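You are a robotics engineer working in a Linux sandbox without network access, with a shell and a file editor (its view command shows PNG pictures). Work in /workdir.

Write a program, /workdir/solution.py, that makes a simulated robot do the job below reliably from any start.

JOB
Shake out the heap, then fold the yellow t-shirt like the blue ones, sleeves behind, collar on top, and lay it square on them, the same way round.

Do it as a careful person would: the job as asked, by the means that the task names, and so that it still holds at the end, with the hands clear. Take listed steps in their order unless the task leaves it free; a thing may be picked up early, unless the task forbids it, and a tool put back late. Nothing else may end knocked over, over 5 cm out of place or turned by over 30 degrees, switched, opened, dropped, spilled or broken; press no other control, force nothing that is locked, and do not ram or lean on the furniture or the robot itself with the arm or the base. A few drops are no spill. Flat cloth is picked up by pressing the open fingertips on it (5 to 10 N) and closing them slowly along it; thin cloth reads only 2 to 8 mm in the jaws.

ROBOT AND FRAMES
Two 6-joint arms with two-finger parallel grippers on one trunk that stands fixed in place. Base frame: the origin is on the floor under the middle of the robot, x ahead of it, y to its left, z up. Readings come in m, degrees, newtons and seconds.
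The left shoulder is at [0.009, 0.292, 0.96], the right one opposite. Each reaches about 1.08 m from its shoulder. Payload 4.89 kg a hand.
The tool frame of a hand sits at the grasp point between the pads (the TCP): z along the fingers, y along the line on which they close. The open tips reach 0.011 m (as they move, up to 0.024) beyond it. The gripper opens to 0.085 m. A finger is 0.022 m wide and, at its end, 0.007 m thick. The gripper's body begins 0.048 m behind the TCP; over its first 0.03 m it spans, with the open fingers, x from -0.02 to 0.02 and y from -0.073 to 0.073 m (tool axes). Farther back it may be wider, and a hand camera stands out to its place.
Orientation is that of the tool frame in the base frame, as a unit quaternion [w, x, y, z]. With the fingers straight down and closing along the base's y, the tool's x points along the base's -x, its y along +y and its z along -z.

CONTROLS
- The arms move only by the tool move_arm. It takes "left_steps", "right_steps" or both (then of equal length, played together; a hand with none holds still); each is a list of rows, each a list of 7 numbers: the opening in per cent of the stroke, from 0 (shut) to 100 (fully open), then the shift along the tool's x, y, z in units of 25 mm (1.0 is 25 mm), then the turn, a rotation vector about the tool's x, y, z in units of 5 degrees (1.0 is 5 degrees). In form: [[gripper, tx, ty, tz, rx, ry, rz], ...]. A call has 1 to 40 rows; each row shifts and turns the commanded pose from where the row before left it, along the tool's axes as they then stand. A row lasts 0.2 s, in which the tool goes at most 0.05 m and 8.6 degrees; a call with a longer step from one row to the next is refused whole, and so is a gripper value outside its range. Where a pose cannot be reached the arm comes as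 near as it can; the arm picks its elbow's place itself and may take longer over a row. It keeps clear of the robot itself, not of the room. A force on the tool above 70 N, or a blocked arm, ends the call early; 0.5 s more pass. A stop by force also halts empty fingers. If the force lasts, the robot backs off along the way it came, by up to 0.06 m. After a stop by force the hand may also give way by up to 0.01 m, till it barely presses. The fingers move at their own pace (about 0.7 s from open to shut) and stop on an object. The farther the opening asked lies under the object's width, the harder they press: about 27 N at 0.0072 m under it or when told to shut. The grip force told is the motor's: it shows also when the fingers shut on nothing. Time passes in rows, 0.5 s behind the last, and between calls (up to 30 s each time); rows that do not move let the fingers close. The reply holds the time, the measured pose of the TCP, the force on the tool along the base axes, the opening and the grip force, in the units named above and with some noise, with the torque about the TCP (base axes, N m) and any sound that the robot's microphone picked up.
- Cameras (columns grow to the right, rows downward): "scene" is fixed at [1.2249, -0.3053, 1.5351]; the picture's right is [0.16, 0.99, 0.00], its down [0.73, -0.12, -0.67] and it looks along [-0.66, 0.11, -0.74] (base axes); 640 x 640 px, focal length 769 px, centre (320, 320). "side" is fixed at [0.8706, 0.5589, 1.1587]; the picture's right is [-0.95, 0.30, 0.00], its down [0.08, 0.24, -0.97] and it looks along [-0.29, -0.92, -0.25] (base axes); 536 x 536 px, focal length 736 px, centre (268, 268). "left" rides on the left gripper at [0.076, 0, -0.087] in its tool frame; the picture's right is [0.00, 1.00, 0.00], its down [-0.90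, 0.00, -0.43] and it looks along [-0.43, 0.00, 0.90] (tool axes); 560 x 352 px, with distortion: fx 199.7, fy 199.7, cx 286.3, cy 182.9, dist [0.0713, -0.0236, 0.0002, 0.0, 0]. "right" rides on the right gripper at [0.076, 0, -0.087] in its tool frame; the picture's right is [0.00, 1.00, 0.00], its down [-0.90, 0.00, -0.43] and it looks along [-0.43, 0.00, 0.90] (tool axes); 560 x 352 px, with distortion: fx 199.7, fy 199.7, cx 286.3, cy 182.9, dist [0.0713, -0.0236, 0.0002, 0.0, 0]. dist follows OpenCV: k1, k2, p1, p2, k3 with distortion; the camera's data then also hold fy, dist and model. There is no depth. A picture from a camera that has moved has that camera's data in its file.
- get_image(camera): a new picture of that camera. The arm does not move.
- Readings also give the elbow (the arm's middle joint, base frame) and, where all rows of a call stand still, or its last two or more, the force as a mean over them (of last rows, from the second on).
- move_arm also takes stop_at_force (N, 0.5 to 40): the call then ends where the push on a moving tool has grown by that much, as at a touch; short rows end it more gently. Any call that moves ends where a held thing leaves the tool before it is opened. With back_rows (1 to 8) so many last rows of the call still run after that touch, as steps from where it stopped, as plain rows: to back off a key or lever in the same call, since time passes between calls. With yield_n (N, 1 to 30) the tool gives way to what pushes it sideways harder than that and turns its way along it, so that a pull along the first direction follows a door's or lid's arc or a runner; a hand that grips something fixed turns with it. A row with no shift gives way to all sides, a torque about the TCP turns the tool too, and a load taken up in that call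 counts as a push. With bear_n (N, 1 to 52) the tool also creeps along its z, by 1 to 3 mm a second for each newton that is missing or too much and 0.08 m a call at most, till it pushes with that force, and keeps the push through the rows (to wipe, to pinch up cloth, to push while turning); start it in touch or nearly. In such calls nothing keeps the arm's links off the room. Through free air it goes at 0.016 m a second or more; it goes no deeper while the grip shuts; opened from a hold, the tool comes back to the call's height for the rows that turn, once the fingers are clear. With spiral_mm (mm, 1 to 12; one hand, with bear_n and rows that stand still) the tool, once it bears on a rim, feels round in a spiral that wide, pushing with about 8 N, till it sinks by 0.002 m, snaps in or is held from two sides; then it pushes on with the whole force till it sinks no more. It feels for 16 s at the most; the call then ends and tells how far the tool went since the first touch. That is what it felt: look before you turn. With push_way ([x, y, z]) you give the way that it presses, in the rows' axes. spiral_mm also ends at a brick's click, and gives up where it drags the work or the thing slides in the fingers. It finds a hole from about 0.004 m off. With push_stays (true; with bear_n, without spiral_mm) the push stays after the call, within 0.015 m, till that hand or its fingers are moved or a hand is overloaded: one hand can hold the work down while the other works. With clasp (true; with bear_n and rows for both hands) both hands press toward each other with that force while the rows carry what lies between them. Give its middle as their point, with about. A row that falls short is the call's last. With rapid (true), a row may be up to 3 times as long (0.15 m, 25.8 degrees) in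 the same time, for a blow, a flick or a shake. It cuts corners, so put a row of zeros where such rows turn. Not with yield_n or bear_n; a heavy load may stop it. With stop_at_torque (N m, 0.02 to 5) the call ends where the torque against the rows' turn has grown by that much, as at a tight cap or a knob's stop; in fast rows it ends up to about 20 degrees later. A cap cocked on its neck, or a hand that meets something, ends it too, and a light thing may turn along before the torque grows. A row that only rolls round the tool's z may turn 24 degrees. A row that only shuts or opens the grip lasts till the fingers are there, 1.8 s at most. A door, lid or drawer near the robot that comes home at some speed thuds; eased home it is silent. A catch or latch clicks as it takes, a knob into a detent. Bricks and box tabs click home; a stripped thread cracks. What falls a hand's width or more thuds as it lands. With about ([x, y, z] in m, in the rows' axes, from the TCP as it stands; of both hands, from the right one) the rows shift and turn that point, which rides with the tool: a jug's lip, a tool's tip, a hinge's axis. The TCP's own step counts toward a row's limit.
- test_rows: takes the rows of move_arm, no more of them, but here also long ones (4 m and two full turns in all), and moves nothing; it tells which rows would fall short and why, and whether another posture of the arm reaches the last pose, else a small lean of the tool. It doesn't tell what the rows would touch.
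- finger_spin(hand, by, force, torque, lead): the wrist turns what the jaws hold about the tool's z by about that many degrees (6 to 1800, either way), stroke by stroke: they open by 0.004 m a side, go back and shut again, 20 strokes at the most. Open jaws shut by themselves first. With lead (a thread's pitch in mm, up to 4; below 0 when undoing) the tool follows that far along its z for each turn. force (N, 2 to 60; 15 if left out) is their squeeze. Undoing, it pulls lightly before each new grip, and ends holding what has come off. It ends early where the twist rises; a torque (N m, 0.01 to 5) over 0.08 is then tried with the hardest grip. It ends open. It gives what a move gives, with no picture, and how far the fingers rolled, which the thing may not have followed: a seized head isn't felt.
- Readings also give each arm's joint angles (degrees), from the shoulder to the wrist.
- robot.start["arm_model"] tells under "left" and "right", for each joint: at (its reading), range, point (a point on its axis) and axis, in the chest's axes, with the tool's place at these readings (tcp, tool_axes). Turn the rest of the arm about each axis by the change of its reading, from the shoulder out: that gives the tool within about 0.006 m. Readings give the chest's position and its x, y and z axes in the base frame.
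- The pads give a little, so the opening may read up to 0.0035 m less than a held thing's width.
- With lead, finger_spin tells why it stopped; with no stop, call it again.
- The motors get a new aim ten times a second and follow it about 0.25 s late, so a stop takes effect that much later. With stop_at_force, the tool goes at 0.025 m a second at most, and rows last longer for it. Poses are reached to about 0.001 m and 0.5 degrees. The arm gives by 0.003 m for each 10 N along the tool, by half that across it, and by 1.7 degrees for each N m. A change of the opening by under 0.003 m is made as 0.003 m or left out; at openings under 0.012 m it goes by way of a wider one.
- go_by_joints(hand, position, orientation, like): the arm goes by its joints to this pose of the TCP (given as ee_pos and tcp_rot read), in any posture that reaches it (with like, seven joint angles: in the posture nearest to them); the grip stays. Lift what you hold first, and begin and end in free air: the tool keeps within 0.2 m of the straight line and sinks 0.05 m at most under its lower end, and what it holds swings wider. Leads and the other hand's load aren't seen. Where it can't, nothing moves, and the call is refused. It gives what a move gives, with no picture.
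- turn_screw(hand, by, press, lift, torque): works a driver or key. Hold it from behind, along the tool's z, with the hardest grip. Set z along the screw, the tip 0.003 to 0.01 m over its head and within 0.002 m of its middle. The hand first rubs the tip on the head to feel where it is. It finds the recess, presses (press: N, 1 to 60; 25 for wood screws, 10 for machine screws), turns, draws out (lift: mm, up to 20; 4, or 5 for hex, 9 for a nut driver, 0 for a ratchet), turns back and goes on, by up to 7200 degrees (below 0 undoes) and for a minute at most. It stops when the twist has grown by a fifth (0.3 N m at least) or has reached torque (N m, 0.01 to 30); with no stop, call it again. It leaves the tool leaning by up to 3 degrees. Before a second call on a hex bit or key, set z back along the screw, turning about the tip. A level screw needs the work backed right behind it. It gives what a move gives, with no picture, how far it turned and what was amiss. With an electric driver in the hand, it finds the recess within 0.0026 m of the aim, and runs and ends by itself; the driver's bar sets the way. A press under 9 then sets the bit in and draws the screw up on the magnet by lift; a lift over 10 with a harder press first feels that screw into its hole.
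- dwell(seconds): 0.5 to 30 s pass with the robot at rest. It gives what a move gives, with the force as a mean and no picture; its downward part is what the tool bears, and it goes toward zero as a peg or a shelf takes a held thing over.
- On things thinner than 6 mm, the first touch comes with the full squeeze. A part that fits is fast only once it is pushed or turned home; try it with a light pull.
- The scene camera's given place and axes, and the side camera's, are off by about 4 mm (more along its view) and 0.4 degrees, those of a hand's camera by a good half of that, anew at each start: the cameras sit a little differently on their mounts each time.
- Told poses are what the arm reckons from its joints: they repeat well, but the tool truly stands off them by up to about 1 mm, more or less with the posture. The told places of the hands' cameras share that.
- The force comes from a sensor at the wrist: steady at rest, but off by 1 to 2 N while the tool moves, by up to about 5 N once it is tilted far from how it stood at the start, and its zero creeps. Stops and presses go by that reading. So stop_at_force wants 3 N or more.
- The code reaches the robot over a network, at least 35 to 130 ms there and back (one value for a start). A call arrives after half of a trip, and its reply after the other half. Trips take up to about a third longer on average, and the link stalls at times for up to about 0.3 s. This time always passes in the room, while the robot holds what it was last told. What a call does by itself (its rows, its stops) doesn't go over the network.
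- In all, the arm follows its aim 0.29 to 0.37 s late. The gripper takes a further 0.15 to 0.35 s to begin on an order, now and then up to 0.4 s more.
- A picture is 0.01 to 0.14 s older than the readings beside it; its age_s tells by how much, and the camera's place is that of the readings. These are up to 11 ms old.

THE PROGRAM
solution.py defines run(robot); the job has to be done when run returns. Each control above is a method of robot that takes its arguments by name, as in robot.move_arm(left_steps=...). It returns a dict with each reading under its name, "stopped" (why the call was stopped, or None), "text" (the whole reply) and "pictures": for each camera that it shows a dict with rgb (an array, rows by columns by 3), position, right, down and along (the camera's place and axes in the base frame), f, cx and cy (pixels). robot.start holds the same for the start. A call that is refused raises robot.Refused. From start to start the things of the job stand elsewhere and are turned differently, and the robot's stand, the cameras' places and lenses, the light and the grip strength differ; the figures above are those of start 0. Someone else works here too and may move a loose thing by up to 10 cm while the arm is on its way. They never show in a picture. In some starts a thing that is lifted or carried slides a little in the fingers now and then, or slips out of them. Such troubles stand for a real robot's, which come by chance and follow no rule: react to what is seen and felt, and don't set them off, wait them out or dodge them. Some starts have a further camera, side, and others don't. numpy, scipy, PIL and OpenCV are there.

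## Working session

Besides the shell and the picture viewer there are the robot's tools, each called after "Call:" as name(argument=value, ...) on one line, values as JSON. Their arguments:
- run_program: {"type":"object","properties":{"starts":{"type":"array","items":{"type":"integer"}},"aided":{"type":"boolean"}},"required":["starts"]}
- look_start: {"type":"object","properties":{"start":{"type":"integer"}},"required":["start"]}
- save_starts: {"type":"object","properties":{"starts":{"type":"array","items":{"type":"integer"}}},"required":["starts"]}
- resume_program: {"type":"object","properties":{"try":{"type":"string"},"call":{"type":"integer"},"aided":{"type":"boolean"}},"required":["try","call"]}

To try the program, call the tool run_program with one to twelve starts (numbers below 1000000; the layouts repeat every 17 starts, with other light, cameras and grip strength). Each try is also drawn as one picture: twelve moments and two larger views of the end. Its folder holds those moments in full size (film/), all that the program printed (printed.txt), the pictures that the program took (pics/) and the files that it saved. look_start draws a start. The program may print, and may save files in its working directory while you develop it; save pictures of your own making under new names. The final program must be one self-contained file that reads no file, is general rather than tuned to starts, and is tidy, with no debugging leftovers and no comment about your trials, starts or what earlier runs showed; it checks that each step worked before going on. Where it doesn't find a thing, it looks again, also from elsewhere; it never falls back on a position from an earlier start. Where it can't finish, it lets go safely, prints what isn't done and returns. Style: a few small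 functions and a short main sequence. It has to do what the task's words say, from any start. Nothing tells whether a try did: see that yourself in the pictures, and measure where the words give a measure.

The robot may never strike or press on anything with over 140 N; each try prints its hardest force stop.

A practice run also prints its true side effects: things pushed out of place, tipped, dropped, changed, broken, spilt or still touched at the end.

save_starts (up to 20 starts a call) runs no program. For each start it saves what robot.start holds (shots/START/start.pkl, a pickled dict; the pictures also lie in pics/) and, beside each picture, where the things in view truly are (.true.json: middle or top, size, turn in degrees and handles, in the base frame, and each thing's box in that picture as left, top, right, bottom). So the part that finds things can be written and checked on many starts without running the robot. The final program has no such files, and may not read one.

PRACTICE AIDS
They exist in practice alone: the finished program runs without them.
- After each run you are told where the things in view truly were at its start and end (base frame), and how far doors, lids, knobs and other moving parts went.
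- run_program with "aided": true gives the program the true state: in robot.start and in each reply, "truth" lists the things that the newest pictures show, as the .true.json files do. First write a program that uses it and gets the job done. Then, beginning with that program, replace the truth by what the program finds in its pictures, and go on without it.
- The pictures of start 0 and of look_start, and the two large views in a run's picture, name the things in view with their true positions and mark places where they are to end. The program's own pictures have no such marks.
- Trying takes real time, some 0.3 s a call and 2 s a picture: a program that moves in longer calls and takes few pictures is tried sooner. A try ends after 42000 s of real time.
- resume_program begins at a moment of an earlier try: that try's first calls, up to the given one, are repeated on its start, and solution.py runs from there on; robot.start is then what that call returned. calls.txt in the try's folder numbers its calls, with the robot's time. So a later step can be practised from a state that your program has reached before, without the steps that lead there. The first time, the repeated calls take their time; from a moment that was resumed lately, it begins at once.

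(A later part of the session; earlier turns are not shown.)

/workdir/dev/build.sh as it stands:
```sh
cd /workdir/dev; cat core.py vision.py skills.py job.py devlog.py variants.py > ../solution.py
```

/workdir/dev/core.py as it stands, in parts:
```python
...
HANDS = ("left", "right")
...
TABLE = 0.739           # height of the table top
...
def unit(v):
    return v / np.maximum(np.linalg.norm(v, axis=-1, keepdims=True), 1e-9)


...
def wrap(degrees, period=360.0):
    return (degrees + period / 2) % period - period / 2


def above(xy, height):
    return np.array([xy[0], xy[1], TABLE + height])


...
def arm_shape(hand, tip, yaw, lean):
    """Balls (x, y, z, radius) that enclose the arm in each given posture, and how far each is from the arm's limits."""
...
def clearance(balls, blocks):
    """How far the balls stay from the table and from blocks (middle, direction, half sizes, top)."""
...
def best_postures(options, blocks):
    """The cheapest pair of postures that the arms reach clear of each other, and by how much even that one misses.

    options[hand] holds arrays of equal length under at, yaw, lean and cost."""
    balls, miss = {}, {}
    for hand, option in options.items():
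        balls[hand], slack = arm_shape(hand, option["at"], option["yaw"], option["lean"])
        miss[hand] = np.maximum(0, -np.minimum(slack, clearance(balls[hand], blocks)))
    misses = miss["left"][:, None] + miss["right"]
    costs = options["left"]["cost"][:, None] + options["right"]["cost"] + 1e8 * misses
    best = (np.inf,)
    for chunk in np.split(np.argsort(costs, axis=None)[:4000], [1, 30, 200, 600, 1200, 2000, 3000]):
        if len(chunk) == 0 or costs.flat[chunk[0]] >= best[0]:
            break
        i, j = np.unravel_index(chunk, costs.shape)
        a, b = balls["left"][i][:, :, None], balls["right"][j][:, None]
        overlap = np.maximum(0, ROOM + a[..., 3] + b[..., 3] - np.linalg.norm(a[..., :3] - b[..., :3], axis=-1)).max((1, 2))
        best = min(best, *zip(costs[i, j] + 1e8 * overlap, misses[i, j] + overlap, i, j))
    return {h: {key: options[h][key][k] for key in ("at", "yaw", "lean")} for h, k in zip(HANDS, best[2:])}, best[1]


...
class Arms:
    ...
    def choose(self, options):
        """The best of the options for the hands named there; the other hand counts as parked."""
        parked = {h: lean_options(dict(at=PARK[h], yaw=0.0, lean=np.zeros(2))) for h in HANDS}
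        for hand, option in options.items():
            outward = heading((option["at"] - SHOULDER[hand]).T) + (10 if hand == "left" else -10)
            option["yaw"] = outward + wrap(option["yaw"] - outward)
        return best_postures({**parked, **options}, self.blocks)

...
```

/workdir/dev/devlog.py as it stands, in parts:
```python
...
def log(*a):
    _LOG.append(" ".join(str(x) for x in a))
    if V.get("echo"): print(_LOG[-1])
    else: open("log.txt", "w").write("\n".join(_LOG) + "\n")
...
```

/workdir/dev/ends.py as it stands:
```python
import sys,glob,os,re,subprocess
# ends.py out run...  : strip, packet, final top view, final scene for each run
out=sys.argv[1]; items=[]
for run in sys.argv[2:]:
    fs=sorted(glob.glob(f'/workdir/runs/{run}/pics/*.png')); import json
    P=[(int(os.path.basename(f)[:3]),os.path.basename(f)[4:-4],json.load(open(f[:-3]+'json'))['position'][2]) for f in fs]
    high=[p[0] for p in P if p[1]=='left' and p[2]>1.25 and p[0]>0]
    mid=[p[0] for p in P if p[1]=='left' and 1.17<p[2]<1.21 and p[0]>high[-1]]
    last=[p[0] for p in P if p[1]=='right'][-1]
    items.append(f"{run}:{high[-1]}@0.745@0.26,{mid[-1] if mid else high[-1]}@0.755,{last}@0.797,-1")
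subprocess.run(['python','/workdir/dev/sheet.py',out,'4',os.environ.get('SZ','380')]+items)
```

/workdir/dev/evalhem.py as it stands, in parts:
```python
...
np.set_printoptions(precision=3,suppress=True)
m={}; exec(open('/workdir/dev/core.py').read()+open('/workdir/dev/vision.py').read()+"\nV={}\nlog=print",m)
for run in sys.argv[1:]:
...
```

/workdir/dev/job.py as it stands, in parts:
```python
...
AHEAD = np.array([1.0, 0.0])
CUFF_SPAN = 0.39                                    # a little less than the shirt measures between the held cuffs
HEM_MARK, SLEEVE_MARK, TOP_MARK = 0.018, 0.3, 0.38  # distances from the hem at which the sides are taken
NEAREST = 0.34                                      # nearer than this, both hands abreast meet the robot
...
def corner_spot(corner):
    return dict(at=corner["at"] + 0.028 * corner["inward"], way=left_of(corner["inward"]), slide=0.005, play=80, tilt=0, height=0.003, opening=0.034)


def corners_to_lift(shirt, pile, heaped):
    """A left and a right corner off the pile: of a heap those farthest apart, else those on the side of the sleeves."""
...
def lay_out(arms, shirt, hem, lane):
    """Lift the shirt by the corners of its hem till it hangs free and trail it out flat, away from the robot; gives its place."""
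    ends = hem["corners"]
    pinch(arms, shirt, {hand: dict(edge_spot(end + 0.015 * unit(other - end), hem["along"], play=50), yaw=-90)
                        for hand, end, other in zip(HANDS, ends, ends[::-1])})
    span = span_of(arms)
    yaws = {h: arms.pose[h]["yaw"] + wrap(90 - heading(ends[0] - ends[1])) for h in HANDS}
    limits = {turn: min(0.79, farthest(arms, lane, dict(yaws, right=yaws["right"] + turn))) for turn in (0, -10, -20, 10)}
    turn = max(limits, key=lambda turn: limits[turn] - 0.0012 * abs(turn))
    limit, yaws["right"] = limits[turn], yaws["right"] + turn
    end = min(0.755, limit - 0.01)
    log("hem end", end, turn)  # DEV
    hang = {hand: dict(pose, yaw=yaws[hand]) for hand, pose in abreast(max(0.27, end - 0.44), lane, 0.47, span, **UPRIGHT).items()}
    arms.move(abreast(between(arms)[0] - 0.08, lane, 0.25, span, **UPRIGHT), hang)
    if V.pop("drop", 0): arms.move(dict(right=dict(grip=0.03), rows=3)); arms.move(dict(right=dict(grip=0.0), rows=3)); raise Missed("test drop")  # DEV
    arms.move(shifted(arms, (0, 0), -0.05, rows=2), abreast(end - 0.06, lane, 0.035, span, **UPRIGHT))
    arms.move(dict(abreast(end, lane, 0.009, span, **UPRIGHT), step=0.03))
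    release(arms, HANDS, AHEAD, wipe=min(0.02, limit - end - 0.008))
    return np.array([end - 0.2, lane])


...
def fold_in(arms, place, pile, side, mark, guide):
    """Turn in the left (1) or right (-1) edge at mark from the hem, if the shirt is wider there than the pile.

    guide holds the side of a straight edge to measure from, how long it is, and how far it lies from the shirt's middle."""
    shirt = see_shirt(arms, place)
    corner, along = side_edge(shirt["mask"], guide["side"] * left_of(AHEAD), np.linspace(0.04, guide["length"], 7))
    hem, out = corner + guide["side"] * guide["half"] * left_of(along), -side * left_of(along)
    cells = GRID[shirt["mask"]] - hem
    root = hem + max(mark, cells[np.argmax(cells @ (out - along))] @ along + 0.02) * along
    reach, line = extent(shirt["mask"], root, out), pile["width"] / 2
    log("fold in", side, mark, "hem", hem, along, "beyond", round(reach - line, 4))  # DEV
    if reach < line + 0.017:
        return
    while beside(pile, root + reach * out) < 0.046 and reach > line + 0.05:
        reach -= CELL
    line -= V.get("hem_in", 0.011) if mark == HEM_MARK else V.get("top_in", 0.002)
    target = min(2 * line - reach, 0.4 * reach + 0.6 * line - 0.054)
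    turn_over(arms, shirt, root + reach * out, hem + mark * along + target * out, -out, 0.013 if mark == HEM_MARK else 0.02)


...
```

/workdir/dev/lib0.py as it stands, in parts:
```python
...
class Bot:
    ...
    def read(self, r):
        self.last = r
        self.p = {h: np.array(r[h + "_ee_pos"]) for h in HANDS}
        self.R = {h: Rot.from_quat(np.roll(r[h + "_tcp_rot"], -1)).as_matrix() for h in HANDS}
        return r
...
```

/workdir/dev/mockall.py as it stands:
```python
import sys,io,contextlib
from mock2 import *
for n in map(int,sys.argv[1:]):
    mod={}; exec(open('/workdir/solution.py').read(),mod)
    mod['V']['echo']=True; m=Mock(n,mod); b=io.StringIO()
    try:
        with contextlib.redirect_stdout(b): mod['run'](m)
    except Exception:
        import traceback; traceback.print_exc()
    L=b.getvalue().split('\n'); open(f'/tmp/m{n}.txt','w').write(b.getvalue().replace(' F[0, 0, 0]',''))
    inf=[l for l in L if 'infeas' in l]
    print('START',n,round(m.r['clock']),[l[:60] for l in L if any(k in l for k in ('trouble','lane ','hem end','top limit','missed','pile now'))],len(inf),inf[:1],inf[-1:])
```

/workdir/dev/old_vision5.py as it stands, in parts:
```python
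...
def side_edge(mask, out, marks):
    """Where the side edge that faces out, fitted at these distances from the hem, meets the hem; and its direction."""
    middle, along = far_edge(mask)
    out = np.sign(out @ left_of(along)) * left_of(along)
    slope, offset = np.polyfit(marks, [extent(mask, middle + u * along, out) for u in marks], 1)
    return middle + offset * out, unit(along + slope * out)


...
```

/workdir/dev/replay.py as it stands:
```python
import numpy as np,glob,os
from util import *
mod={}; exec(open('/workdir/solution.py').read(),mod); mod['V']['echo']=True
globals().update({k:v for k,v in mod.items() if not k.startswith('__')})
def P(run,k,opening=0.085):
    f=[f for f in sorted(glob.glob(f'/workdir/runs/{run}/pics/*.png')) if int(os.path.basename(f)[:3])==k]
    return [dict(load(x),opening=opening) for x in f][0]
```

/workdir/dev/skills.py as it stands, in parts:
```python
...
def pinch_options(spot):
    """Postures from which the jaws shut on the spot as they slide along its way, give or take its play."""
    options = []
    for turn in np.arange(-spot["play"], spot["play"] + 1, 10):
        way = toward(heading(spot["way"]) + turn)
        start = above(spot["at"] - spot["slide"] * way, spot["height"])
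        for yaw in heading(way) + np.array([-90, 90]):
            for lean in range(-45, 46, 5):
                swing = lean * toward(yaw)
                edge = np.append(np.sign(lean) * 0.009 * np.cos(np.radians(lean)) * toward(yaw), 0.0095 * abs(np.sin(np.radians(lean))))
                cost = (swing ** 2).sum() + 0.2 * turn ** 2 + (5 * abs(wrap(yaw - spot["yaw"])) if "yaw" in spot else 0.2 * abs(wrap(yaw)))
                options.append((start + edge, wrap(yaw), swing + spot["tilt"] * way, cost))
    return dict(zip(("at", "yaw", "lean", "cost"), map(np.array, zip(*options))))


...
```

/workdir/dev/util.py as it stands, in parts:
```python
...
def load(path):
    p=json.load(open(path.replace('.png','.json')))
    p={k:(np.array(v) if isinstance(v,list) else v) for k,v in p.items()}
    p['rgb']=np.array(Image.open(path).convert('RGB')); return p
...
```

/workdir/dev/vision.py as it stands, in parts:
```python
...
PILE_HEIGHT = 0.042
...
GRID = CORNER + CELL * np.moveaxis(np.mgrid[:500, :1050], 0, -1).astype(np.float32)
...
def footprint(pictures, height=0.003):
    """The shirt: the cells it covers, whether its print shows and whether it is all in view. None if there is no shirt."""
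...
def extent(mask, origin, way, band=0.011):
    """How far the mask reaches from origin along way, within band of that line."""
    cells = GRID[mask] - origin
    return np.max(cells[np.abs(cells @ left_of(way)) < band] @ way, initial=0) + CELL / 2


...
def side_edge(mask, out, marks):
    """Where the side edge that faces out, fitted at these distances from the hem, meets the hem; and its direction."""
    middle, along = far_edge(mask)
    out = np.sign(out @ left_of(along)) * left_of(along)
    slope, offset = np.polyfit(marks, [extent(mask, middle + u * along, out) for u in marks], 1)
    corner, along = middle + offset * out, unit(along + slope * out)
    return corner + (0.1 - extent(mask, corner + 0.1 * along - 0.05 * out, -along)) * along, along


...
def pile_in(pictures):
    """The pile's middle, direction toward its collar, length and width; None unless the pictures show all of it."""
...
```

```bash
cd /workdir; python3 - <<'E'
def sub(p,a,b):
    s=open(p).read(); assert s.count(a)==1,(p,a,s.count(a)); open(p,'w').write(s.replace(a,b))
sub('dev/vision.py','''    corner, along = middle + offset * out, unit(along + slope * out)
    return corner + (0.1 - extent(mask, corner + 0.1 * along - 0.05 * out, -along)) * along, along
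''','''    return middle + offset * out, unit(along + slope * out)
''')
sub('dev/job.py','''    cells = GRID[shirt["mask"]] - hem
''','''    hem += (0.1 - extent(shirt["mask"], hem + 0.1 * along, -along)) * along
    cells = GRID[shirt["mask"]] - hem
''')
sub('dev/job.py','HEM_MARK, SLEEVE_MARK, TOP_MARK = 0.018, 0.3, 0.38','HEM_MARK, SLEEVE_MARK, TOP_MARK = 0.022, 0.3, 0.38')
sub('dev/core.py','''        balls[hand], slack = arm_shape(hand, option["at"], option["yaw"], option["lean"])
        miss[hand] = np.maximum(0, -np.minimum(slack, clearance(balls[hand], blocks)))
''','''        shapes = [arm_shape(hand, option[key], option["yaw"], option["lean"]) for key in ("at", "end") if key in option]
        balls[hand] = shapes[0][0]
        miss[hand] = np.maximum(0, -np.min([np.minimum(slack, clearance(shape, blocks)) for shape, slack in shapes], 0))
''')
sub('dev/core.py','under at, yaw, lean and cost."""','under at, yaw, lean and cost, and under end if the hand is to slide on."""')
sub('dev/skills.py','''        start = above(spot["at"] - spot["slide"] * way, spot["height"])
''','''        start, end = above(spot["at"] - spot["slide"] * way, spot["height"]), above(spot["at"], spot["height"])
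''')
sub('dev/skills.py','''options.append((start + edge, wrap(yaw), swing + spot["tilt"] * way, cost))
    return dict(zip(("at", "yaw", "lean", "cost")''','''options.append((start + edge, end + edge, wrap(yaw), swing + spot["tilt"] * way, cost))
    return dict(zip(("at", "end", "yaw", "lean", "cost")''')
E
sh dev/build.sh; cd dev; cat > heaps.py <<'E'
from replay import *
import sys
class A(Arms):
    def __init__(s,blocks): s.blocks=blocks
for run in sorted(glob.glob('/workdir/runs/01[47]_start*')):
    run=os.path.basename(run)
    fs=[f for f in sorted(glob.glob(f'/workdir/runs/{run}/pics/*.png')) if int(os.path.basename(f)[:3])>0]
    L=[dict(load(f),opening=.085) for f in fs[:9]]
    k=[i for i,p in enumerate(L) if 1.0<p['position'][2]<1.1][0]
    pile=[q for q in (pile_in([p]) for p in L[2:k] if p['position'][2]<1.25) if q][-1]
    wall=max(0.87,GRID[footprint([L[k-1]],0.02)['mask']][:,0].max())
    a=A(dict(wall=(np.array([wall+.5,0]),AHEAD,np.array([.5,2]),TABLE+.18),pile=(pile['middle'],pile['along'],np.array([pile['length'],pile['width']])/2,TABLE+PILE_HEIGHT+.016)))
    pair=corners_to_lift(footprint(L[k:k+2]),pile,True)
    p,miss=a.choose({h:pinch_options(corner_spot(c)) for h,c in zip(HANDS,pair)})
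    print(run,int(run[9:])%17,round(wall,3),'miss',round(miss,4),*[(np.round(p[h]['at'][:2],3).tolist(),int(p[h]['yaw']),np.round(p[h]['lean']).tolist()) for h in HANDS])
E
python3 heaps.py; python3 mockall.py 16 12 0 1 5 8 15 9 2>&1 | cut -c1-290 | sed -E "s/'pile now[^]]*\][^]]*//"
```

```text
014_start17 0 0.972 miss 0.0 ([0.803, -0.195], -51, [9.0, -12.0]) ([0.941, -0.326], -33, [17.0, -11.0])
014_start18 1 0.92 miss 0.0 ([0.746, 0.159], -54, [0.0, 0.0]) ([0.885, 0.009], -35, [12.0, -9.0])
014_start21 4 0.87 miss 0.0 ([0.716, 0.076], -67, [0.0, 0.0]) ([0.8, -0.097], 78, [0.0, 0.0])
014_start22 5 0.91 miss 0.0 ([0.721, 0.127], -41, [0.0, 0.0]) ([0.883, 0.008], -25, [14.0, -6.0])
014_start24 7 0.87 miss 0.0 ([0.635, -0.197], -65, [0.0, 0.0]) ([0.74, -0.357], 84, [0.0, 0.0])
014_start26 9 0.87 miss 0.0 ([0.598, 0.017], -47, [0.0, 0.0]) ([0.747, -0.107], -79, [0.0, -0.0])
014_start29 12 0.87 miss 0.0 ([0.638, 0.141], -38, [0.0, 0.0]) ([0.796, 0.031], -72, [0.0, -0.0])
014_start33 16 0.936 miss 0.0 ([0.749, 0.233], -43, [0.0, 0.0]) ([0.903, 0.107], 40, [15.0, 13.0])
017_start34 0 0.976 miss 0.0 ([0.804, -0.191], -47, [7.0, -7.0]) ([0.939, -0.327], -34, [12.0, -8.0])
017_start35 1 0.922 miss 0.0 ([0.75, 0.158], -49, [0.0, 0.0]) ([0.884, 0.011], -34, [12.0, -9.0])
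017_start36 2 0.87 miss 0.0 ([0.608, -0.014], -48, [0.0, 0.0]) ([0.745, -0.158], -83, [0.0, -0.0])
017_start38 4 0.87 miss 0.0 ([0.716, 0.076], -67, [0.0, 0.0]) ([0.797, -0.1], 77, [0.0, 0.0])
017_start39 5 0.912 miss 0.0 ([0.722, 0.126], -43, [0.0, 0.0]) ([0.885, 0.008], -24, [14.0, -6.0])
017_start41 7 0.87 miss 0.0 ([0.636, -0.194], -61, [0.0, 0.0]) ([0.734, -0.358], 84, [0.0, 0.0])
017_start43 9 0.87 miss 0.0 ([0.602, 0.02], -42, [0.0, 0.0]) ([0.751, -0.11], -78, [0.0, -0.0])
017_start44 10 0.906 miss 0.0 ([0.772, -0.177], -68, [2.0, -5.0]) ([0.861, -0.337], 47, [10.0, 11.0])
017_start46 12 0.87 miss 0.0 ([0.638, 0.145], -42, [0.0, 0.0]) ([0.803, 0.033], -73, [0.0, -0.0])
017_start47 13 0.87 miss 0.0 ([0.711, 0.14], -65, [0.0, 0.0]) ([0.805, -0.032], 70, [0.0, 0.0])
017_start49 15 0.94 miss 0.0 ([0.83, -0.129], -79, [2.0, -10.0]) ([0.875, -0.31], 68, [0.0, 0.0])
017_start50 16 0.932 miss 0.0 ([0.75, 0.236], -45, [0.0, 0.0]) ([0.901, 0.107], 42, [18.0, 17.0])
START 16 167 ['hem end 0.7 0', 'top limit 0.5849999999999999 excess 0.15188511762697277 pull', ] 14 ["   infeasible 0.0034 {'left': array([0.606, 0.707, 0.742]), 'right': array([0.607, 0.421, 0.745])}"] ["   infeasible 0.0003 {'
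START 12 165 ['hem end 0.71 0', 'top limit 0.5949999999999999 excess 0.14788221086516906 pull', ] 0 [] []
START 0 160 ['hem end 0.755 0', 'top limit 0.765 excess 0.03000001525878903 pull 0.0300000152', ] 0 [] []
START 1 160 ['hem end 0.755 0', 'top limit 0.6449999999999999 excess 0.14386045117871527 pull', ] 2 ["   infeasible 0.0008 {'left': array([0.781, 0.647, 0.748]), 'right': array([0.781, 0.365, 0.748])}"] ["   infeasible 0.0008 {'
START 5 162 ['hem end 0.755 0', 'top limit 0.6449999999999999 excess 0.144000032901764 pull 0', ] 2 ["   infeasible 0.0009 {'left': array([0.781, 0.653, 0.748]), 'right': array([0.781, 0.371, 0.748])}"] ["   infeasible 0.0009 {'
START 8 159 ['hem end 0.755 0', 'top limit 0.705 excess 0.08600000715255739 pull 0.0402304655', ] 0 [] []
START 15 160 ['hem end 0.755 0', 'top limit 0.765 excess 0.03000001525878903 pull 0.0300000152', ] 0 [] []
START 9 160 ['hem end 0.755 0', 'top limit 0.755 excess 0.03600000715255735 pull 0.0360000071', ] 0 [] []
```

```bash
cd /workdir; python3 - <<'E'
def sub(p,a,b):
    s=open(p).read(); assert s.count(a)==1,(p,a,s.count(a)); open(p,'w').write(s.replace(a,b))
sub('dev/job.py','''play=50), yaw=-90)
                        for hand, end, other in zip(HANDS, ends, ends[::-1])})''','''play=50), yaw=yaw)
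                        for hand, end, other, yaw in zip(HANDS, ends, ends[::-1], (-90, -100))})''')
sub('dev/job.py','(0, -10, -20, 10)','(0, -10, -20, -30, 10)')
E
cat > dev/variants.py <<'E'
VARIANTS={3: dict(drop=1, once=0), 6: dict(again=1, once=0)}
RESUME={}
E
sh dev/build.sh; cd dev; python3 mockall.py 16 12 0 1 8 4 2>&1 | cut -c1-250 | sed -E "s/'pile now[^]]*\][^]]*//"
```

```text
START 16 167 ['hem end 0.7 0', 'top limit 0.5849999999999999 excess 0.15188511762697277 pull', ] 14 ["   infeasible 0.0034 {'left': array([0.606, 0.707, 0.742]), 'right': array([0.607, 0.4
START 12 165 ['hem end 0.71 0', 'top limit 0.5949999999999999 excess 0.14788221086516906 pull', ] 0 [] []
START 0 160 ['hem end 0.755 0', 'top limit 0.765 excess 0.03000001525878903 pull 0.0300000152', ] 0 [] []
START 1 160 ['hem end 0.755 0', 'top limit 0.6449999999999999 excess 0.14386045117871527 pull', ] 2 ["   infeasible 0.0008 {'left': array([0.781, 0.647, 0.748]), 'right': array([0.781, 0.3
START 8 159 ['hem end 0.755 0', 'top limit 0.705 excess 0.08600000715255739 pull 0.0402304655', ] 0 [] []
START 4 157 ['hem end 0.755 0', 'top limit 0.765 excess 0.02987404673248594 pull 0.0298740467', ] 0 [] []
```

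Call:
run_program(starts=[51,63,67,37,40,42,45,48,52,56,60,64], aided=true)

```text
start 51: the program ran to its end; ended at 210 s after 134 calls; force stops 0; side effects: none; picture: runs/018_start51/film.png
truly, at the start (base frame, m): small yellow t-shirt middle [0.868, -0.246, 0.772], its own corners (two of the hem, then the upper outer ends) [[0.79, -0.262, 0.741], [0.86, -0.244, 0.741], [0.93, -0.337, 0.741], [0.803, -0.178, 0.741]], the middle of its top edge [0.954, -0.257, 0.745], 21% lying open; folded blue t-shirt middle [0.585, -0.151, 0.771], turned -91.0 degrees; folded blue t-shirt middle [0.584, -0.16, 0.75], turned -93.0 degrees
truly, at the end (base frame, m): small yellow t-shirt middle [0.584, -0.153, 0.794], its own corners (two of the hem, then the upper outer ends) [[0.688, -0.119, 0.792], [0.678, -0.181, 0.797], [0.595, -0.164, 0.795], [0.582, -0.158, 0.787]], the middle of its top edge [0.689, -0.152, 0.79], 27% lying open; folded blue t-shirt middle [0.585, -0.151, 0.771], turned -91.0 degrees; folded blue t-shirt middle [0.584, -0.16, 0.75], turned -93.0 degrees
off [ 0.008 -0.001] size 0.214 0.186 fill 0.95
Done: the shirt lies folded on the pile, its edges within 0.9 cm and its size within 1.0 cm of the pile's.

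start 63: the program ran to its end; ended at 204 s after 121 calls; force stops 0; side effects: none; picture: runs/018_start63/film.png
truly, at the start (base frame, m): small yellow t-shirt middle [0.717, 0.096, 0.772], its own corners (two of the hem, then the upper outer ends) [[0.643, 0.066, 0.741], [0.709, 0.097, 0.741], [0.795, 0.018, 0.741], [0.64, 0.151, 0.741]], the middle of its top edge [0.804, 0.101, 0.745], 20% lying open; folded blue t-shirt middle [0.518, 0.242, 0.771], turned -70.0 degrees; folded blue t-shirt middle [0.521, 0.236, 0.75], turned -73.0 degrees
truly, at the end (base frame, m): small yellow t-shirt middle [0.508, 0.23, 0.794], its own corners (two of the hem, then the upper outer ends) [[0.6, 0.296, 0.791], [0.638, 0.202, 0.803], [0.528, 0.249, 0.793], [0.462, 0.283, 0.791]], the middle of its top edge [0.602, 0.249, 0.787], 28% lying open; folded blue t-shirt middle [0.518, 0.242, 0.771], turned -70.0 degrees; folded blue t-shirt middle [0.521, 0.236, 0.75], turned -73.0 degrees
off [-0.002 -0.014] size 0.213 0.202 fill 0.932
Not done neatly: the shirt lies folded on the pile, its edges within 2.6 cm and its size within 2.4 cm of the pile's.

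start 67: the program ran to its end; ended at 249 s after 159 calls; force stops 0; side effects: none; picture: runs/018_start67/film.png
truly, at the start (base frame, m): small yellow t-shirt middle [0.824, 0.18, 0.772], its own corners (two of the hem, then the upper outer ends) [[0.748, 0.157, 0.741], [0.816, 0.182, 0.741], [0.894, 0.095, 0.741], [0.753, 0.242, 0.741]], the middle of its top edge [0.911, 0.177, 0.745], 21% lying open; folded blue t-shirt middle [0.56, 0.264, 0.771], turned -68.0 degrees; folded blue t-shirt middle [0.562, 0.257, 0.75], turned -71.0 degrees
truly, at the end (base frame, m): small yellow t-shirt middle [0.552, 0.259, 0.794], its own corners (two of the hem, then the upper outer ends) [[0.625, 0.339, 0.792], [0.641, 0.23, 0.79], [0.576, 0.28, 0.802], [0.576, 0.293, 0.787]], the middle of its top edge [0.661, 0.294, 0.783], 32% lying open; folded blue t-shirt middle [0.56, 0.264, 0.771], turned -68.0 degrees; folded blue t-shirt middle [0.562, 0.257, 0.75], turned -71.0 degrees
off [-0.    -0.005] size 0.226 0.215 fill 0.919
Not done neatly: the shirt lies folded on the pile, its edges within 2.3 cm and its size within 3.6 cm of the pile's.

start 37: the program ran to its end; ended at 778 s after 382 calls; force stops 0; side effects: none; picture: runs/018_start37/film.png
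truly, at the start (base frame, m): small yellow t-shirt middle [0.758, -0.036, 0.772], its own corners (two of the hem, then the upper outer ends) [[0.679, -0.041, 0.741], [0.751, -0.032, 0.741], [0.808, -0.134, 0.741], [0.702, 0.041, 0.741]], the middle of its top edge [0.842, -0.058, 0.745], 20% lying open; folded blue t-shirt middle [0.497, 0.073, 0.771], turned -74.0 degrees; folded blue t-shirt middle [0.499, 0.07, 0.75], turned -77.0 degrees
truly, at the end (base frame, m): small yellow t-shirt middle [0.607, 0.389, 0.747], its own corners (two of the hem, then the upper outer ends) [[0.44, 0.58, 0.753], [0.369, 0.321, 0.756], [0.613, 0.196, 0.741], [0.789, 0.551, 0.741]], the middle of its top edge [0.714, 0.33, 0.743], 79% lying open; folded blue t-shirt middle [0.497, 0.073, 0.771], turned -74.0 degrees; folded blue t-shirt middle [0.499, 0.07, 0.75], turned -77.0 degrees
A step failed: the shirt would not lie flat.
A step failed: the shirt would not lie flat.
A step failed: the shirt would not lie flat.
Not done: the yellow shirt does not lie folded on the blue ones.

start 40: the program ran to its end; ended at 408 s after 238 calls; force stops 0; side effects: none; picture: runs/018_start40/film.png
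truly, at the start (base frame, m): small yellow t-shirt middle [0.821, 0.125, 0.772], its own corners (two of the hem, then the upper outer ends) [[0.743, 0.116, 0.741], [0.815, 0.129, 0.741], [0.877, 0.03, 0.741], [0.762, 0.199, 0.741]], the middle of its top edge [0.906, 0.108, 0.745], 20% lying open; folded blue t-shirt middle [0.511, 0.086, 0.771], turned -82.0 degrees; folded blue t-shirt middle [0.513, 0.082, 0.75], turned -85.0 degrees
truly, at the end (base frame, m): small yellow t-shirt middle [0.46, 0.4, 0.749], its own corners (two of the hem, then the upper outer ends) [[0.382, 0.655, 0.751], [0.61, 0.491, 0.742], [0.427, 0.219, 0.753], [0.62, 0.445, 0.745]], the middle of its top edge [0.46, 0.238, 0.742], 50% lying open; folded blue t-shirt middle [0.511, 0.086, 0.771], turned -82.0 degrees; folded blue t-shirt middle [0.513, 0.082, 0.75], turned -85.0 degrees
A step failed: test restart.
A step failed: an arm fell short of its goal.
A step failed: the shirt would not lie flat.
Not done: the yellow shirt does not lie folded on the blue ones.

start 42: the program ran to its end; ended at 199 s after 124 calls; force stops 0; side effects: none; picture: runs/018_start42/film.png
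truly, at the start (base frame, m): small yellow t-shirt middle [0.743, 0.08, 0.772], its own corners (two of the hem, then the upper outer ends) [[0.664, 0.084, 0.741], [0.737, 0.084, 0.741], [0.781, -0.024, 0.741], [0.697, 0.162, 0.741]], the middle of its top edge [0.824, 0.048, 0.745], 21% lying open; folded blue t-shirt middle [0.526, 0.113, 0.771], turned -96.0 degrees; folded blue t-shirt middle [0.523, 0.1, 0.75], turned -98.0 degrees
truly, at the end (base frame, m): small yellow t-shirt middle [0.527, 0.108, 0.795], its own corners (two of the hem, then the upper outer ends) [[0.634, 0.132, 0.796], [0.631, 0.06, 0.796], [0.539, 0.096, 0.799], [0.545, 0.116, 0.799]], the middle of its top edge [0.62, 0.078, 0.793], 27% lying open; folded blue t-shirt middle [0.526, 0.113, 0.771], turned -96.0 degrees; folded blue t-shirt middle [0.523, 0.1, 0.75], turned -98.0 degrees
off [ 0.008 -0.005] size 0.212 0.185 fill 0.972
Done: the shirt lies folded on the pile, its edges within 1.0 cm and its size within 0.4 cm of the pile's.

start 45: the program ran to its end; ended at 196 s after 124 calls; force stops 0; side effects: none; picture: runs/018_start45/film.png
truly, at the start (base frame, m): small yellow t-shirt middle [0.779, 0.046, 0.772], its own corners (two of the hem, then the upper outer ends) [[0.702, 0.025, 0.741], [0.772, 0.048, 0.741], [0.847, -0.041, 0.741], [0.71, 0.11, 0.741]], the middle of its top edge [0.866, 0.04, 0.745], 21% lying open; folded blue t-shirt middle [0.499, -0.011, 0.771], turned -85.0 degrees; folded blue t-shirt middle [0.501, -0.016, 0.75], turned -87.0 degrees
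truly, at the end (base frame, m): small yellow t-shirt middle [0.491, -0.011, 0.795], its own corners (two of the hem, then the upper outer ends) [[0.575, 0.028, 0.805], [0.598, -0.05, 0.788], [0.525, -0.004, 0.786], [0.486, 0.002, 0.797]], the middle of its top edge [0.598, 0.008, 0.788], 27% lying open; folded blue t-shirt middle [0.499, -0.011, 0.771], turned -84.0 degrees; folded blue t-shirt middle [0.501, -0.016, 0.75], turned -87.0 degrees
off [ 0.001 -0.001] size 0.219 0.192 fill 0.918
Done: the shirt lies folded on the pile, its edges within 0.7 cm and its size within 1.2 cm of the pile's.

start 48: the program ran to its end; ended at 197 s after 118 calls; force stops 0; side effects: none; picture: runs/018_start48/film.png
truly, at the start (base frame, m): small yellow t-shirt middle [0.742, 0.003, 0.772], its own corners (two of the hem, then the upper outer ends) [[0.667, 0.029, 0.741], [0.737, 0.009, 0.741], [0.752, -0.107, 0.741], [0.72, 0.095, 0.741]], the middle of its top edge [0.812, -0.049, 0.745], 21% lying open
truly, at the end (base frame, m): small yellow t-shirt middle [0.465, 0.053, 0.794], its own corners (two of the hem, then the upper outer ends) [[0.58, 0.056, 0.797], [0.548, -0.024, 0.788], [0.48, 0.049, 0.794], [0.425, 0.1, 0.791]], the middle of its top edge [0.572, 0.015, 0.789], 28% lying open; folded blue t-shirt middle [0.469, 0.05, 0.771], turned -111.0 degrees; folded blue t-shirt middle [0.464, 0.046, 0.75], turned -114.0 degrees
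off [0.008 0.002] size 0.216 0.19 fill 0.945
Done: the shirt lies folded on the pile, its edges within 0.9 cm and its size within 0.9 cm of the pile's.

start 52: the program ran to its end; ended at 198 s after 125 calls; force stops 0; side effects: none; picture: runs/018_start52/film.png
truly, at the start (base frame, m): small yellow t-shirt middle [0.815, 0.093, 0.772], its own corners (two of the hem, then the upper outer ends) [[0.737, 0.081, 0.741], [0.808, 0.096, 0.741], [0.874, 0.0, 0.741], [0.753, 0.165, 0.741]], the middle of its top edge [0.901, 0.079, 0.745], 21% lying open; folded blue t-shirt middle [0.577, 0.184, 0.771], turned -88.0 degrees; folded blue t-shirt middle [0.576, 0.176, 0.75], turned -91.0 degrees
truly, at the end (base frame, m): small yellow t-shirt middle [0.572, 0.184, 0.795], its own corners (two of the hem, then the upper outer ends) [[0.68, 0.215, 0.791], [0.69, 0.151, 0.798], [0.568, 0.143, 0.791], [0.554, 0.253, 0.799]], the middle of its top edge [0.67, 0.172, 0.787], 27% lying open; folded blue t-shirt middle [0.577, 0.184, 0.771], turned -88.0 degrees; folded blue t-shirt middle [0.576, 0.176, 0.75], turned -91.0 degrees
off [0.007 0.001] size 0.214 0.187 fill 0.943
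Done: the shirt lies folded on the pile, its edges within 0.8 cm and its size within 0.7 cm of the pile's.

start 56: the program ran to its end; ended at 193 s after 123 calls; force stops 0; side effects: none; picture: runs/018_start56/film.png
truly, at the start (base frame, m): small yellow t-shirt middle [0.799, 0.076, 0.772], its own corners (two of the hem, then the upper outer ends) [[0.725, 0.048, 0.741], [0.792, 0.077, 0.741], [0.875, -0.004, 0.741], [0.724, 0.133, 0.741]], the middle of its top edge [0.886, 0.079, 0.745], 21% lying open; folded blue t-shirt middle [0.503, 0.166, 0.771], turned -59.0 degrees; folded blue t-shirt middle [0.505, 0.155, 0.75], turned -61.0 degrees
truly, at the end (base frame, m): small yellow t-shirt middle [0.5, 0.165, 0.795], its own corners (two of the hem, then the upper outer ends) [[0.571, 0.23, 0.803], [0.613, 0.198, 0.798], [0.52, 0.166, 0.797], [0.464, 0.227, 0.798]], the middle of its top edge [0.595, 0.204, 0.796], 26% lying open; folded blue t-shirt middle [0.503, 0.166, 0.771], turned -59.0 degrees; folded blue t-shirt middle [0.505, 0.155, 0.75], turned -61.0 degrees
off [ 0.006 -0.001] size 0.211 0.181 fill 0.956
Done: the shirt lies folded on the pile, its edges within 0.6 cm and its size within 0.4 cm of the pile's.

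start 60: the program ran to its end; ended at 198 s after 120 calls; force stops 0; side effects: none; picture: runs/018_start60/film.png
truly, at the start (base frame, m): small yellow t-shirt middle [0.676, -0.035, 0.772], its own corners (two of the hem, then the upper outer ends) [[0.6, -0.057, 0.741], [0.668, -0.033, 0.741], [0.746, -0.121, 0.741], [0.606, 0.028, 0.741]], the middle of its top edge [0.763, -0.039, 0.745], 21% lying open; folded blue t-shirt middle [0.381, 0.062, 0.771], turned -66.0 degrees; folded blue t-shirt middle [0.383, 0.053, 0.75], turned -69.0 degrees
truly, at the end (base frame, m): small yellow t-shirt middle [0.374, 0.059, 0.793], its own corners (two of the hem, then the upper outer ends) [[0.449, 0.147, 0.791], [0.475, 0.05, 0.796], [0.385, 0.085, 0.79], [0.424, 0.049, 0.79]], the middle of its top edge [0.47, 0.105, 0.787], 29% lying open; folded blue t-shirt middle [0.381, 0.062, 0.771], turned -66.0 degrees; folded blue t-shirt middle [0.383, 0.053, 0.75], turned -69.0 degrees; green napkin middle [0.685, 0.914, 0.761], its own corners [[0.649, 0.925, 0.741], [0.584, 0.853, 0.741], [0.756, 0.764, 0.741], [0.759, 1.008, 0.741]], 33% lying open
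off [0.001 0.001] size 0.215 0.202 fill 0.922
Done: the shirt lies folded on the pile, its edges within 1.2 cm and its size within 2.3 cm of the pile's.

start 64: the program ran to its end; ended at 197 s after 122 calls; force stops 0; side effects: none; picture: runs/018_start64/film.png
truly, at the start (base frame, m): small yellow t-shirt middle [0.762, 0.063, 0.772], its own corners (two of the hem, then the upper outer ends) [[0.683, 0.068, 0.741], [0.756, 0.067, 0.741], [0.799, -0.041, 0.741], [0.718, 0.146, 0.741]], the middle of its top edge [0.842, 0.029, 0.745], 20% lying open; folded blue t-shirt middle [0.444, -0.026, 0.771], turned -90.0 degrees; folded blue t-shirt middle [0.442, -0.035, 0.75], turned -92.0 degrees
truly, at the end (base frame, m): small yellow t-shirt middle [0.443, -0.027, 0.795], its own corners (two of the hem, then the upper outer ends) [[0.544, 0.007, 0.791], [0.554, -0.056, 0.797], [0.456, -0.012, 0.797], [0.443, -0.012, 0.787]], the middle of its top edge [0.543, -0.04, 0.794], 27% lying open; folded blue t-shirt middle [0.444, -0.026, 0.771], turned -90.0 degrees; folded blue t-shirt middle [0.442, -0.035, 0.75], turned -92.0 degrees
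off [ 0.006 -0.004] size 0.212 0.194 fill 0.933
Done: the shirt lies folded on the pile, its edges within 1.2 cm and its size within 1.6 cm of the pile's.
```

```bash
cd /workdir/dev; cat > lg.sh <<'E'
for r in "$@"; do echo == $r; grep -v "^\[" /workdir/runs/$r/log.txt | grep -v "   pic\|truth\|changed\|corners\|^layout\|^pile \[\|^area\|infeas" | sed 's/np.float64//g; s/array//g' | sed -E 's/([0-9]\.[0-9]{3})[0-9]+/\1/g; s/  +/ /g' | awk '/^fold in/{printf "%s/%s:%s ", $3,$4,$NF; f=1; next} f{print ""; f=0} {print}' | cut -c1-230; done
E
sh lg.sh 018_start63 018_start67 018_start60 018_start45; SZ=340 python3 ends.py /tmp/a.png 018_start63 018_start67 018_start60 018_start45
```

```text
== 018_start63
wall 0.87
flat True [-1. 0.] 0.285 0.778
hem end 0.71 0
flat False [-1. 0.] 0.445 1.0
-1/0.3:0.125 -1/0.022:0.058 -1/0.38:-0.001 -1/0.3:-0.002 -1/0.022:0.004 1/0.3:0.111 1/0.022:0.064 1/0.38:-0.006 1/0.3:-0.002 1/0.022:0.008 
band {'middle': ([0.532, 0.553]), 'along': ([ 0.999, -0.052]), 'length': (0.440), 'width': (0.185), 'widths': ([0.174, 0.174, 0.176, 0.178, 0.18 , 0.186, 0.188, 0.188, 0.188])}
top limit 0.604 excess 0.157 pull 0.009
hem seen from [0.425 0.559] ends [0.177 0.176]
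 sides 0.079 -0.083
hem seen from [0.502 0.553] ends [0.099 0.1 ]
 sides 0.081 -0.095
packet {'middle': ([0.543, 0.546]), 'along': ([0.997, 0.081]), 'length': (0.212), 'width': (0.182), 'widths': ([0.186, 0.186, 0.186, 0.184, 0.184, 0.184, 0.182, 0.18 , 0.178])} True
pile now (([ 0.013, -0.007]), (-0.751), 0.204, 0.187)
== 018_start67
wall 0.934
flat True [-1. 0.] 0.285 0.776
hem end 0.7 -20
flat False [-1. 0.] 0.442 1.0
-1/0.3:0.130 -1/0.022:0.042 -1/0.38:0.011 -1/0.3:0.012 -1/0.022:-0.003 1/0.3:0.119 1/0.022:0.026 1/0.38:0.019 1/0.3:0.018 1/0.022:0.025 
band {'middle': ([0.5 , 0.542]), 'along': ([ 1. , -0.023]), 'length': (0.434), 'width': (0.199), 'widths': ([0.194, 0.192, 0.19 , 0.198, 0.202, 0.202, 0.202, 0.198, 0.192])}
top limit 0.604 excess 0.122 pull 0.0
hem seen from [0.425 0.543] ends [0.178 0.166]
 sides 0.097 -0.090
hem seen from [0.497 0.545] ends [0.102 0.096]
 sides 0.094 -0.094
packet {'middle': ([0.541, 0.537]), 'along': ([0.991, 0.131]), 'length': (0.224), 'width': (0.201), 'widths': ([0.208, 0.208, 0.206, 0.202, 0.202, 0.2 , 0.198, 0.19 , 0.184])} True
pile now (([ 0.005, -0.005]), (-1.386), 0.207, 0.189)
== 018_start60
wall 0.87
flat True [-1. 0.] 0.281 0.759
hem end 0.755 0
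flat False [-1. -0.017] 0.439 1.0
-1/0.3:0.120 -1/0.022:0.032 -1/0.38:-0.001 -1/0.3:0.001 -1/0.022:-0.021 1/0.3:0.119 1/0.022:0.050 1/0.38:0.001 1/0.3:-0.000 1/0.022:-0.002 
band {'middle': ([0.571, 0.432]), 'along': ([0.999, 0.049]), 'length': (0.436), 'width': (0.183), 'widths': ([0.176, 0.176, 0.176, 0.18 , 0.184, 0.188, 0.188, 0.184, 0.18 ])}
top limit 0.745 excess 0.053 pull 0.051
hem seen from [0.565 0.432] ends [0.173 0.179]
 sides 0.089 -0.103
hem seen from [0.641 0.428] ends [0.092 0.099]
 sides 0.096 -0.097
packet {'middle': ([0.674, 0.423]), 'along': ([0.99 , 0.141]), 'length': (0.217), 'width': (0.198), 'widths': ([0.196, 0.2 , 0.202, 0.204, 0.204, 0.204, 0.204, 0.206, 0.202])} True
pile now (([0.011, 0.002]), (-0.624), 0.203, 0.197)
== 018_start45
wall 0.890
flat True [-1. 0.] 0.282 0.758
hem end 0.755 0
flat False [-1. 0.017] 0.439 1.0
-1/0.3:0.111 -1/0.022:0.071 -1/0.38:-0.004 -1/0.3:-0.002 -1/0.022:-0.006 1/0.3:0.115 1/0.022:0.054 1/0.38:-0.012 1/0.3:-0.008 1/0.022:0.005 
band {'middle': ([0.575, 0.34 ]), 'along': ([0.999, 0.032]), 'length': (0.439), 'width': (0.181), 'widths': ([0.168, 0.168, 0.172, 0.172, 0.174, 0.18 , 0.184, 0.186, 0.184])}
top limit 0.765 excess 0.040 pull 0.040
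hem seen from [0.585 0.34 ] ends [0.172 0.16 ]
 sides 0.087 -0.094
hem seen from [0.651 0.339] ends [0.102 0.092]
 sides 0.091 -0.091
packet {'middle': ([0.684, 0.339]), 'along': ([0.997, 0.074]), 'length': (0.225), 'width': (0.180), 'widths': ([0.178, 0.18 , 0.182, 0.184, 0.184, 0.182, 0.184, 0.18 , 0.178])} True
pile now (([ 0.005, -0.002]), (-2.259), 0.206, 0.197)
```

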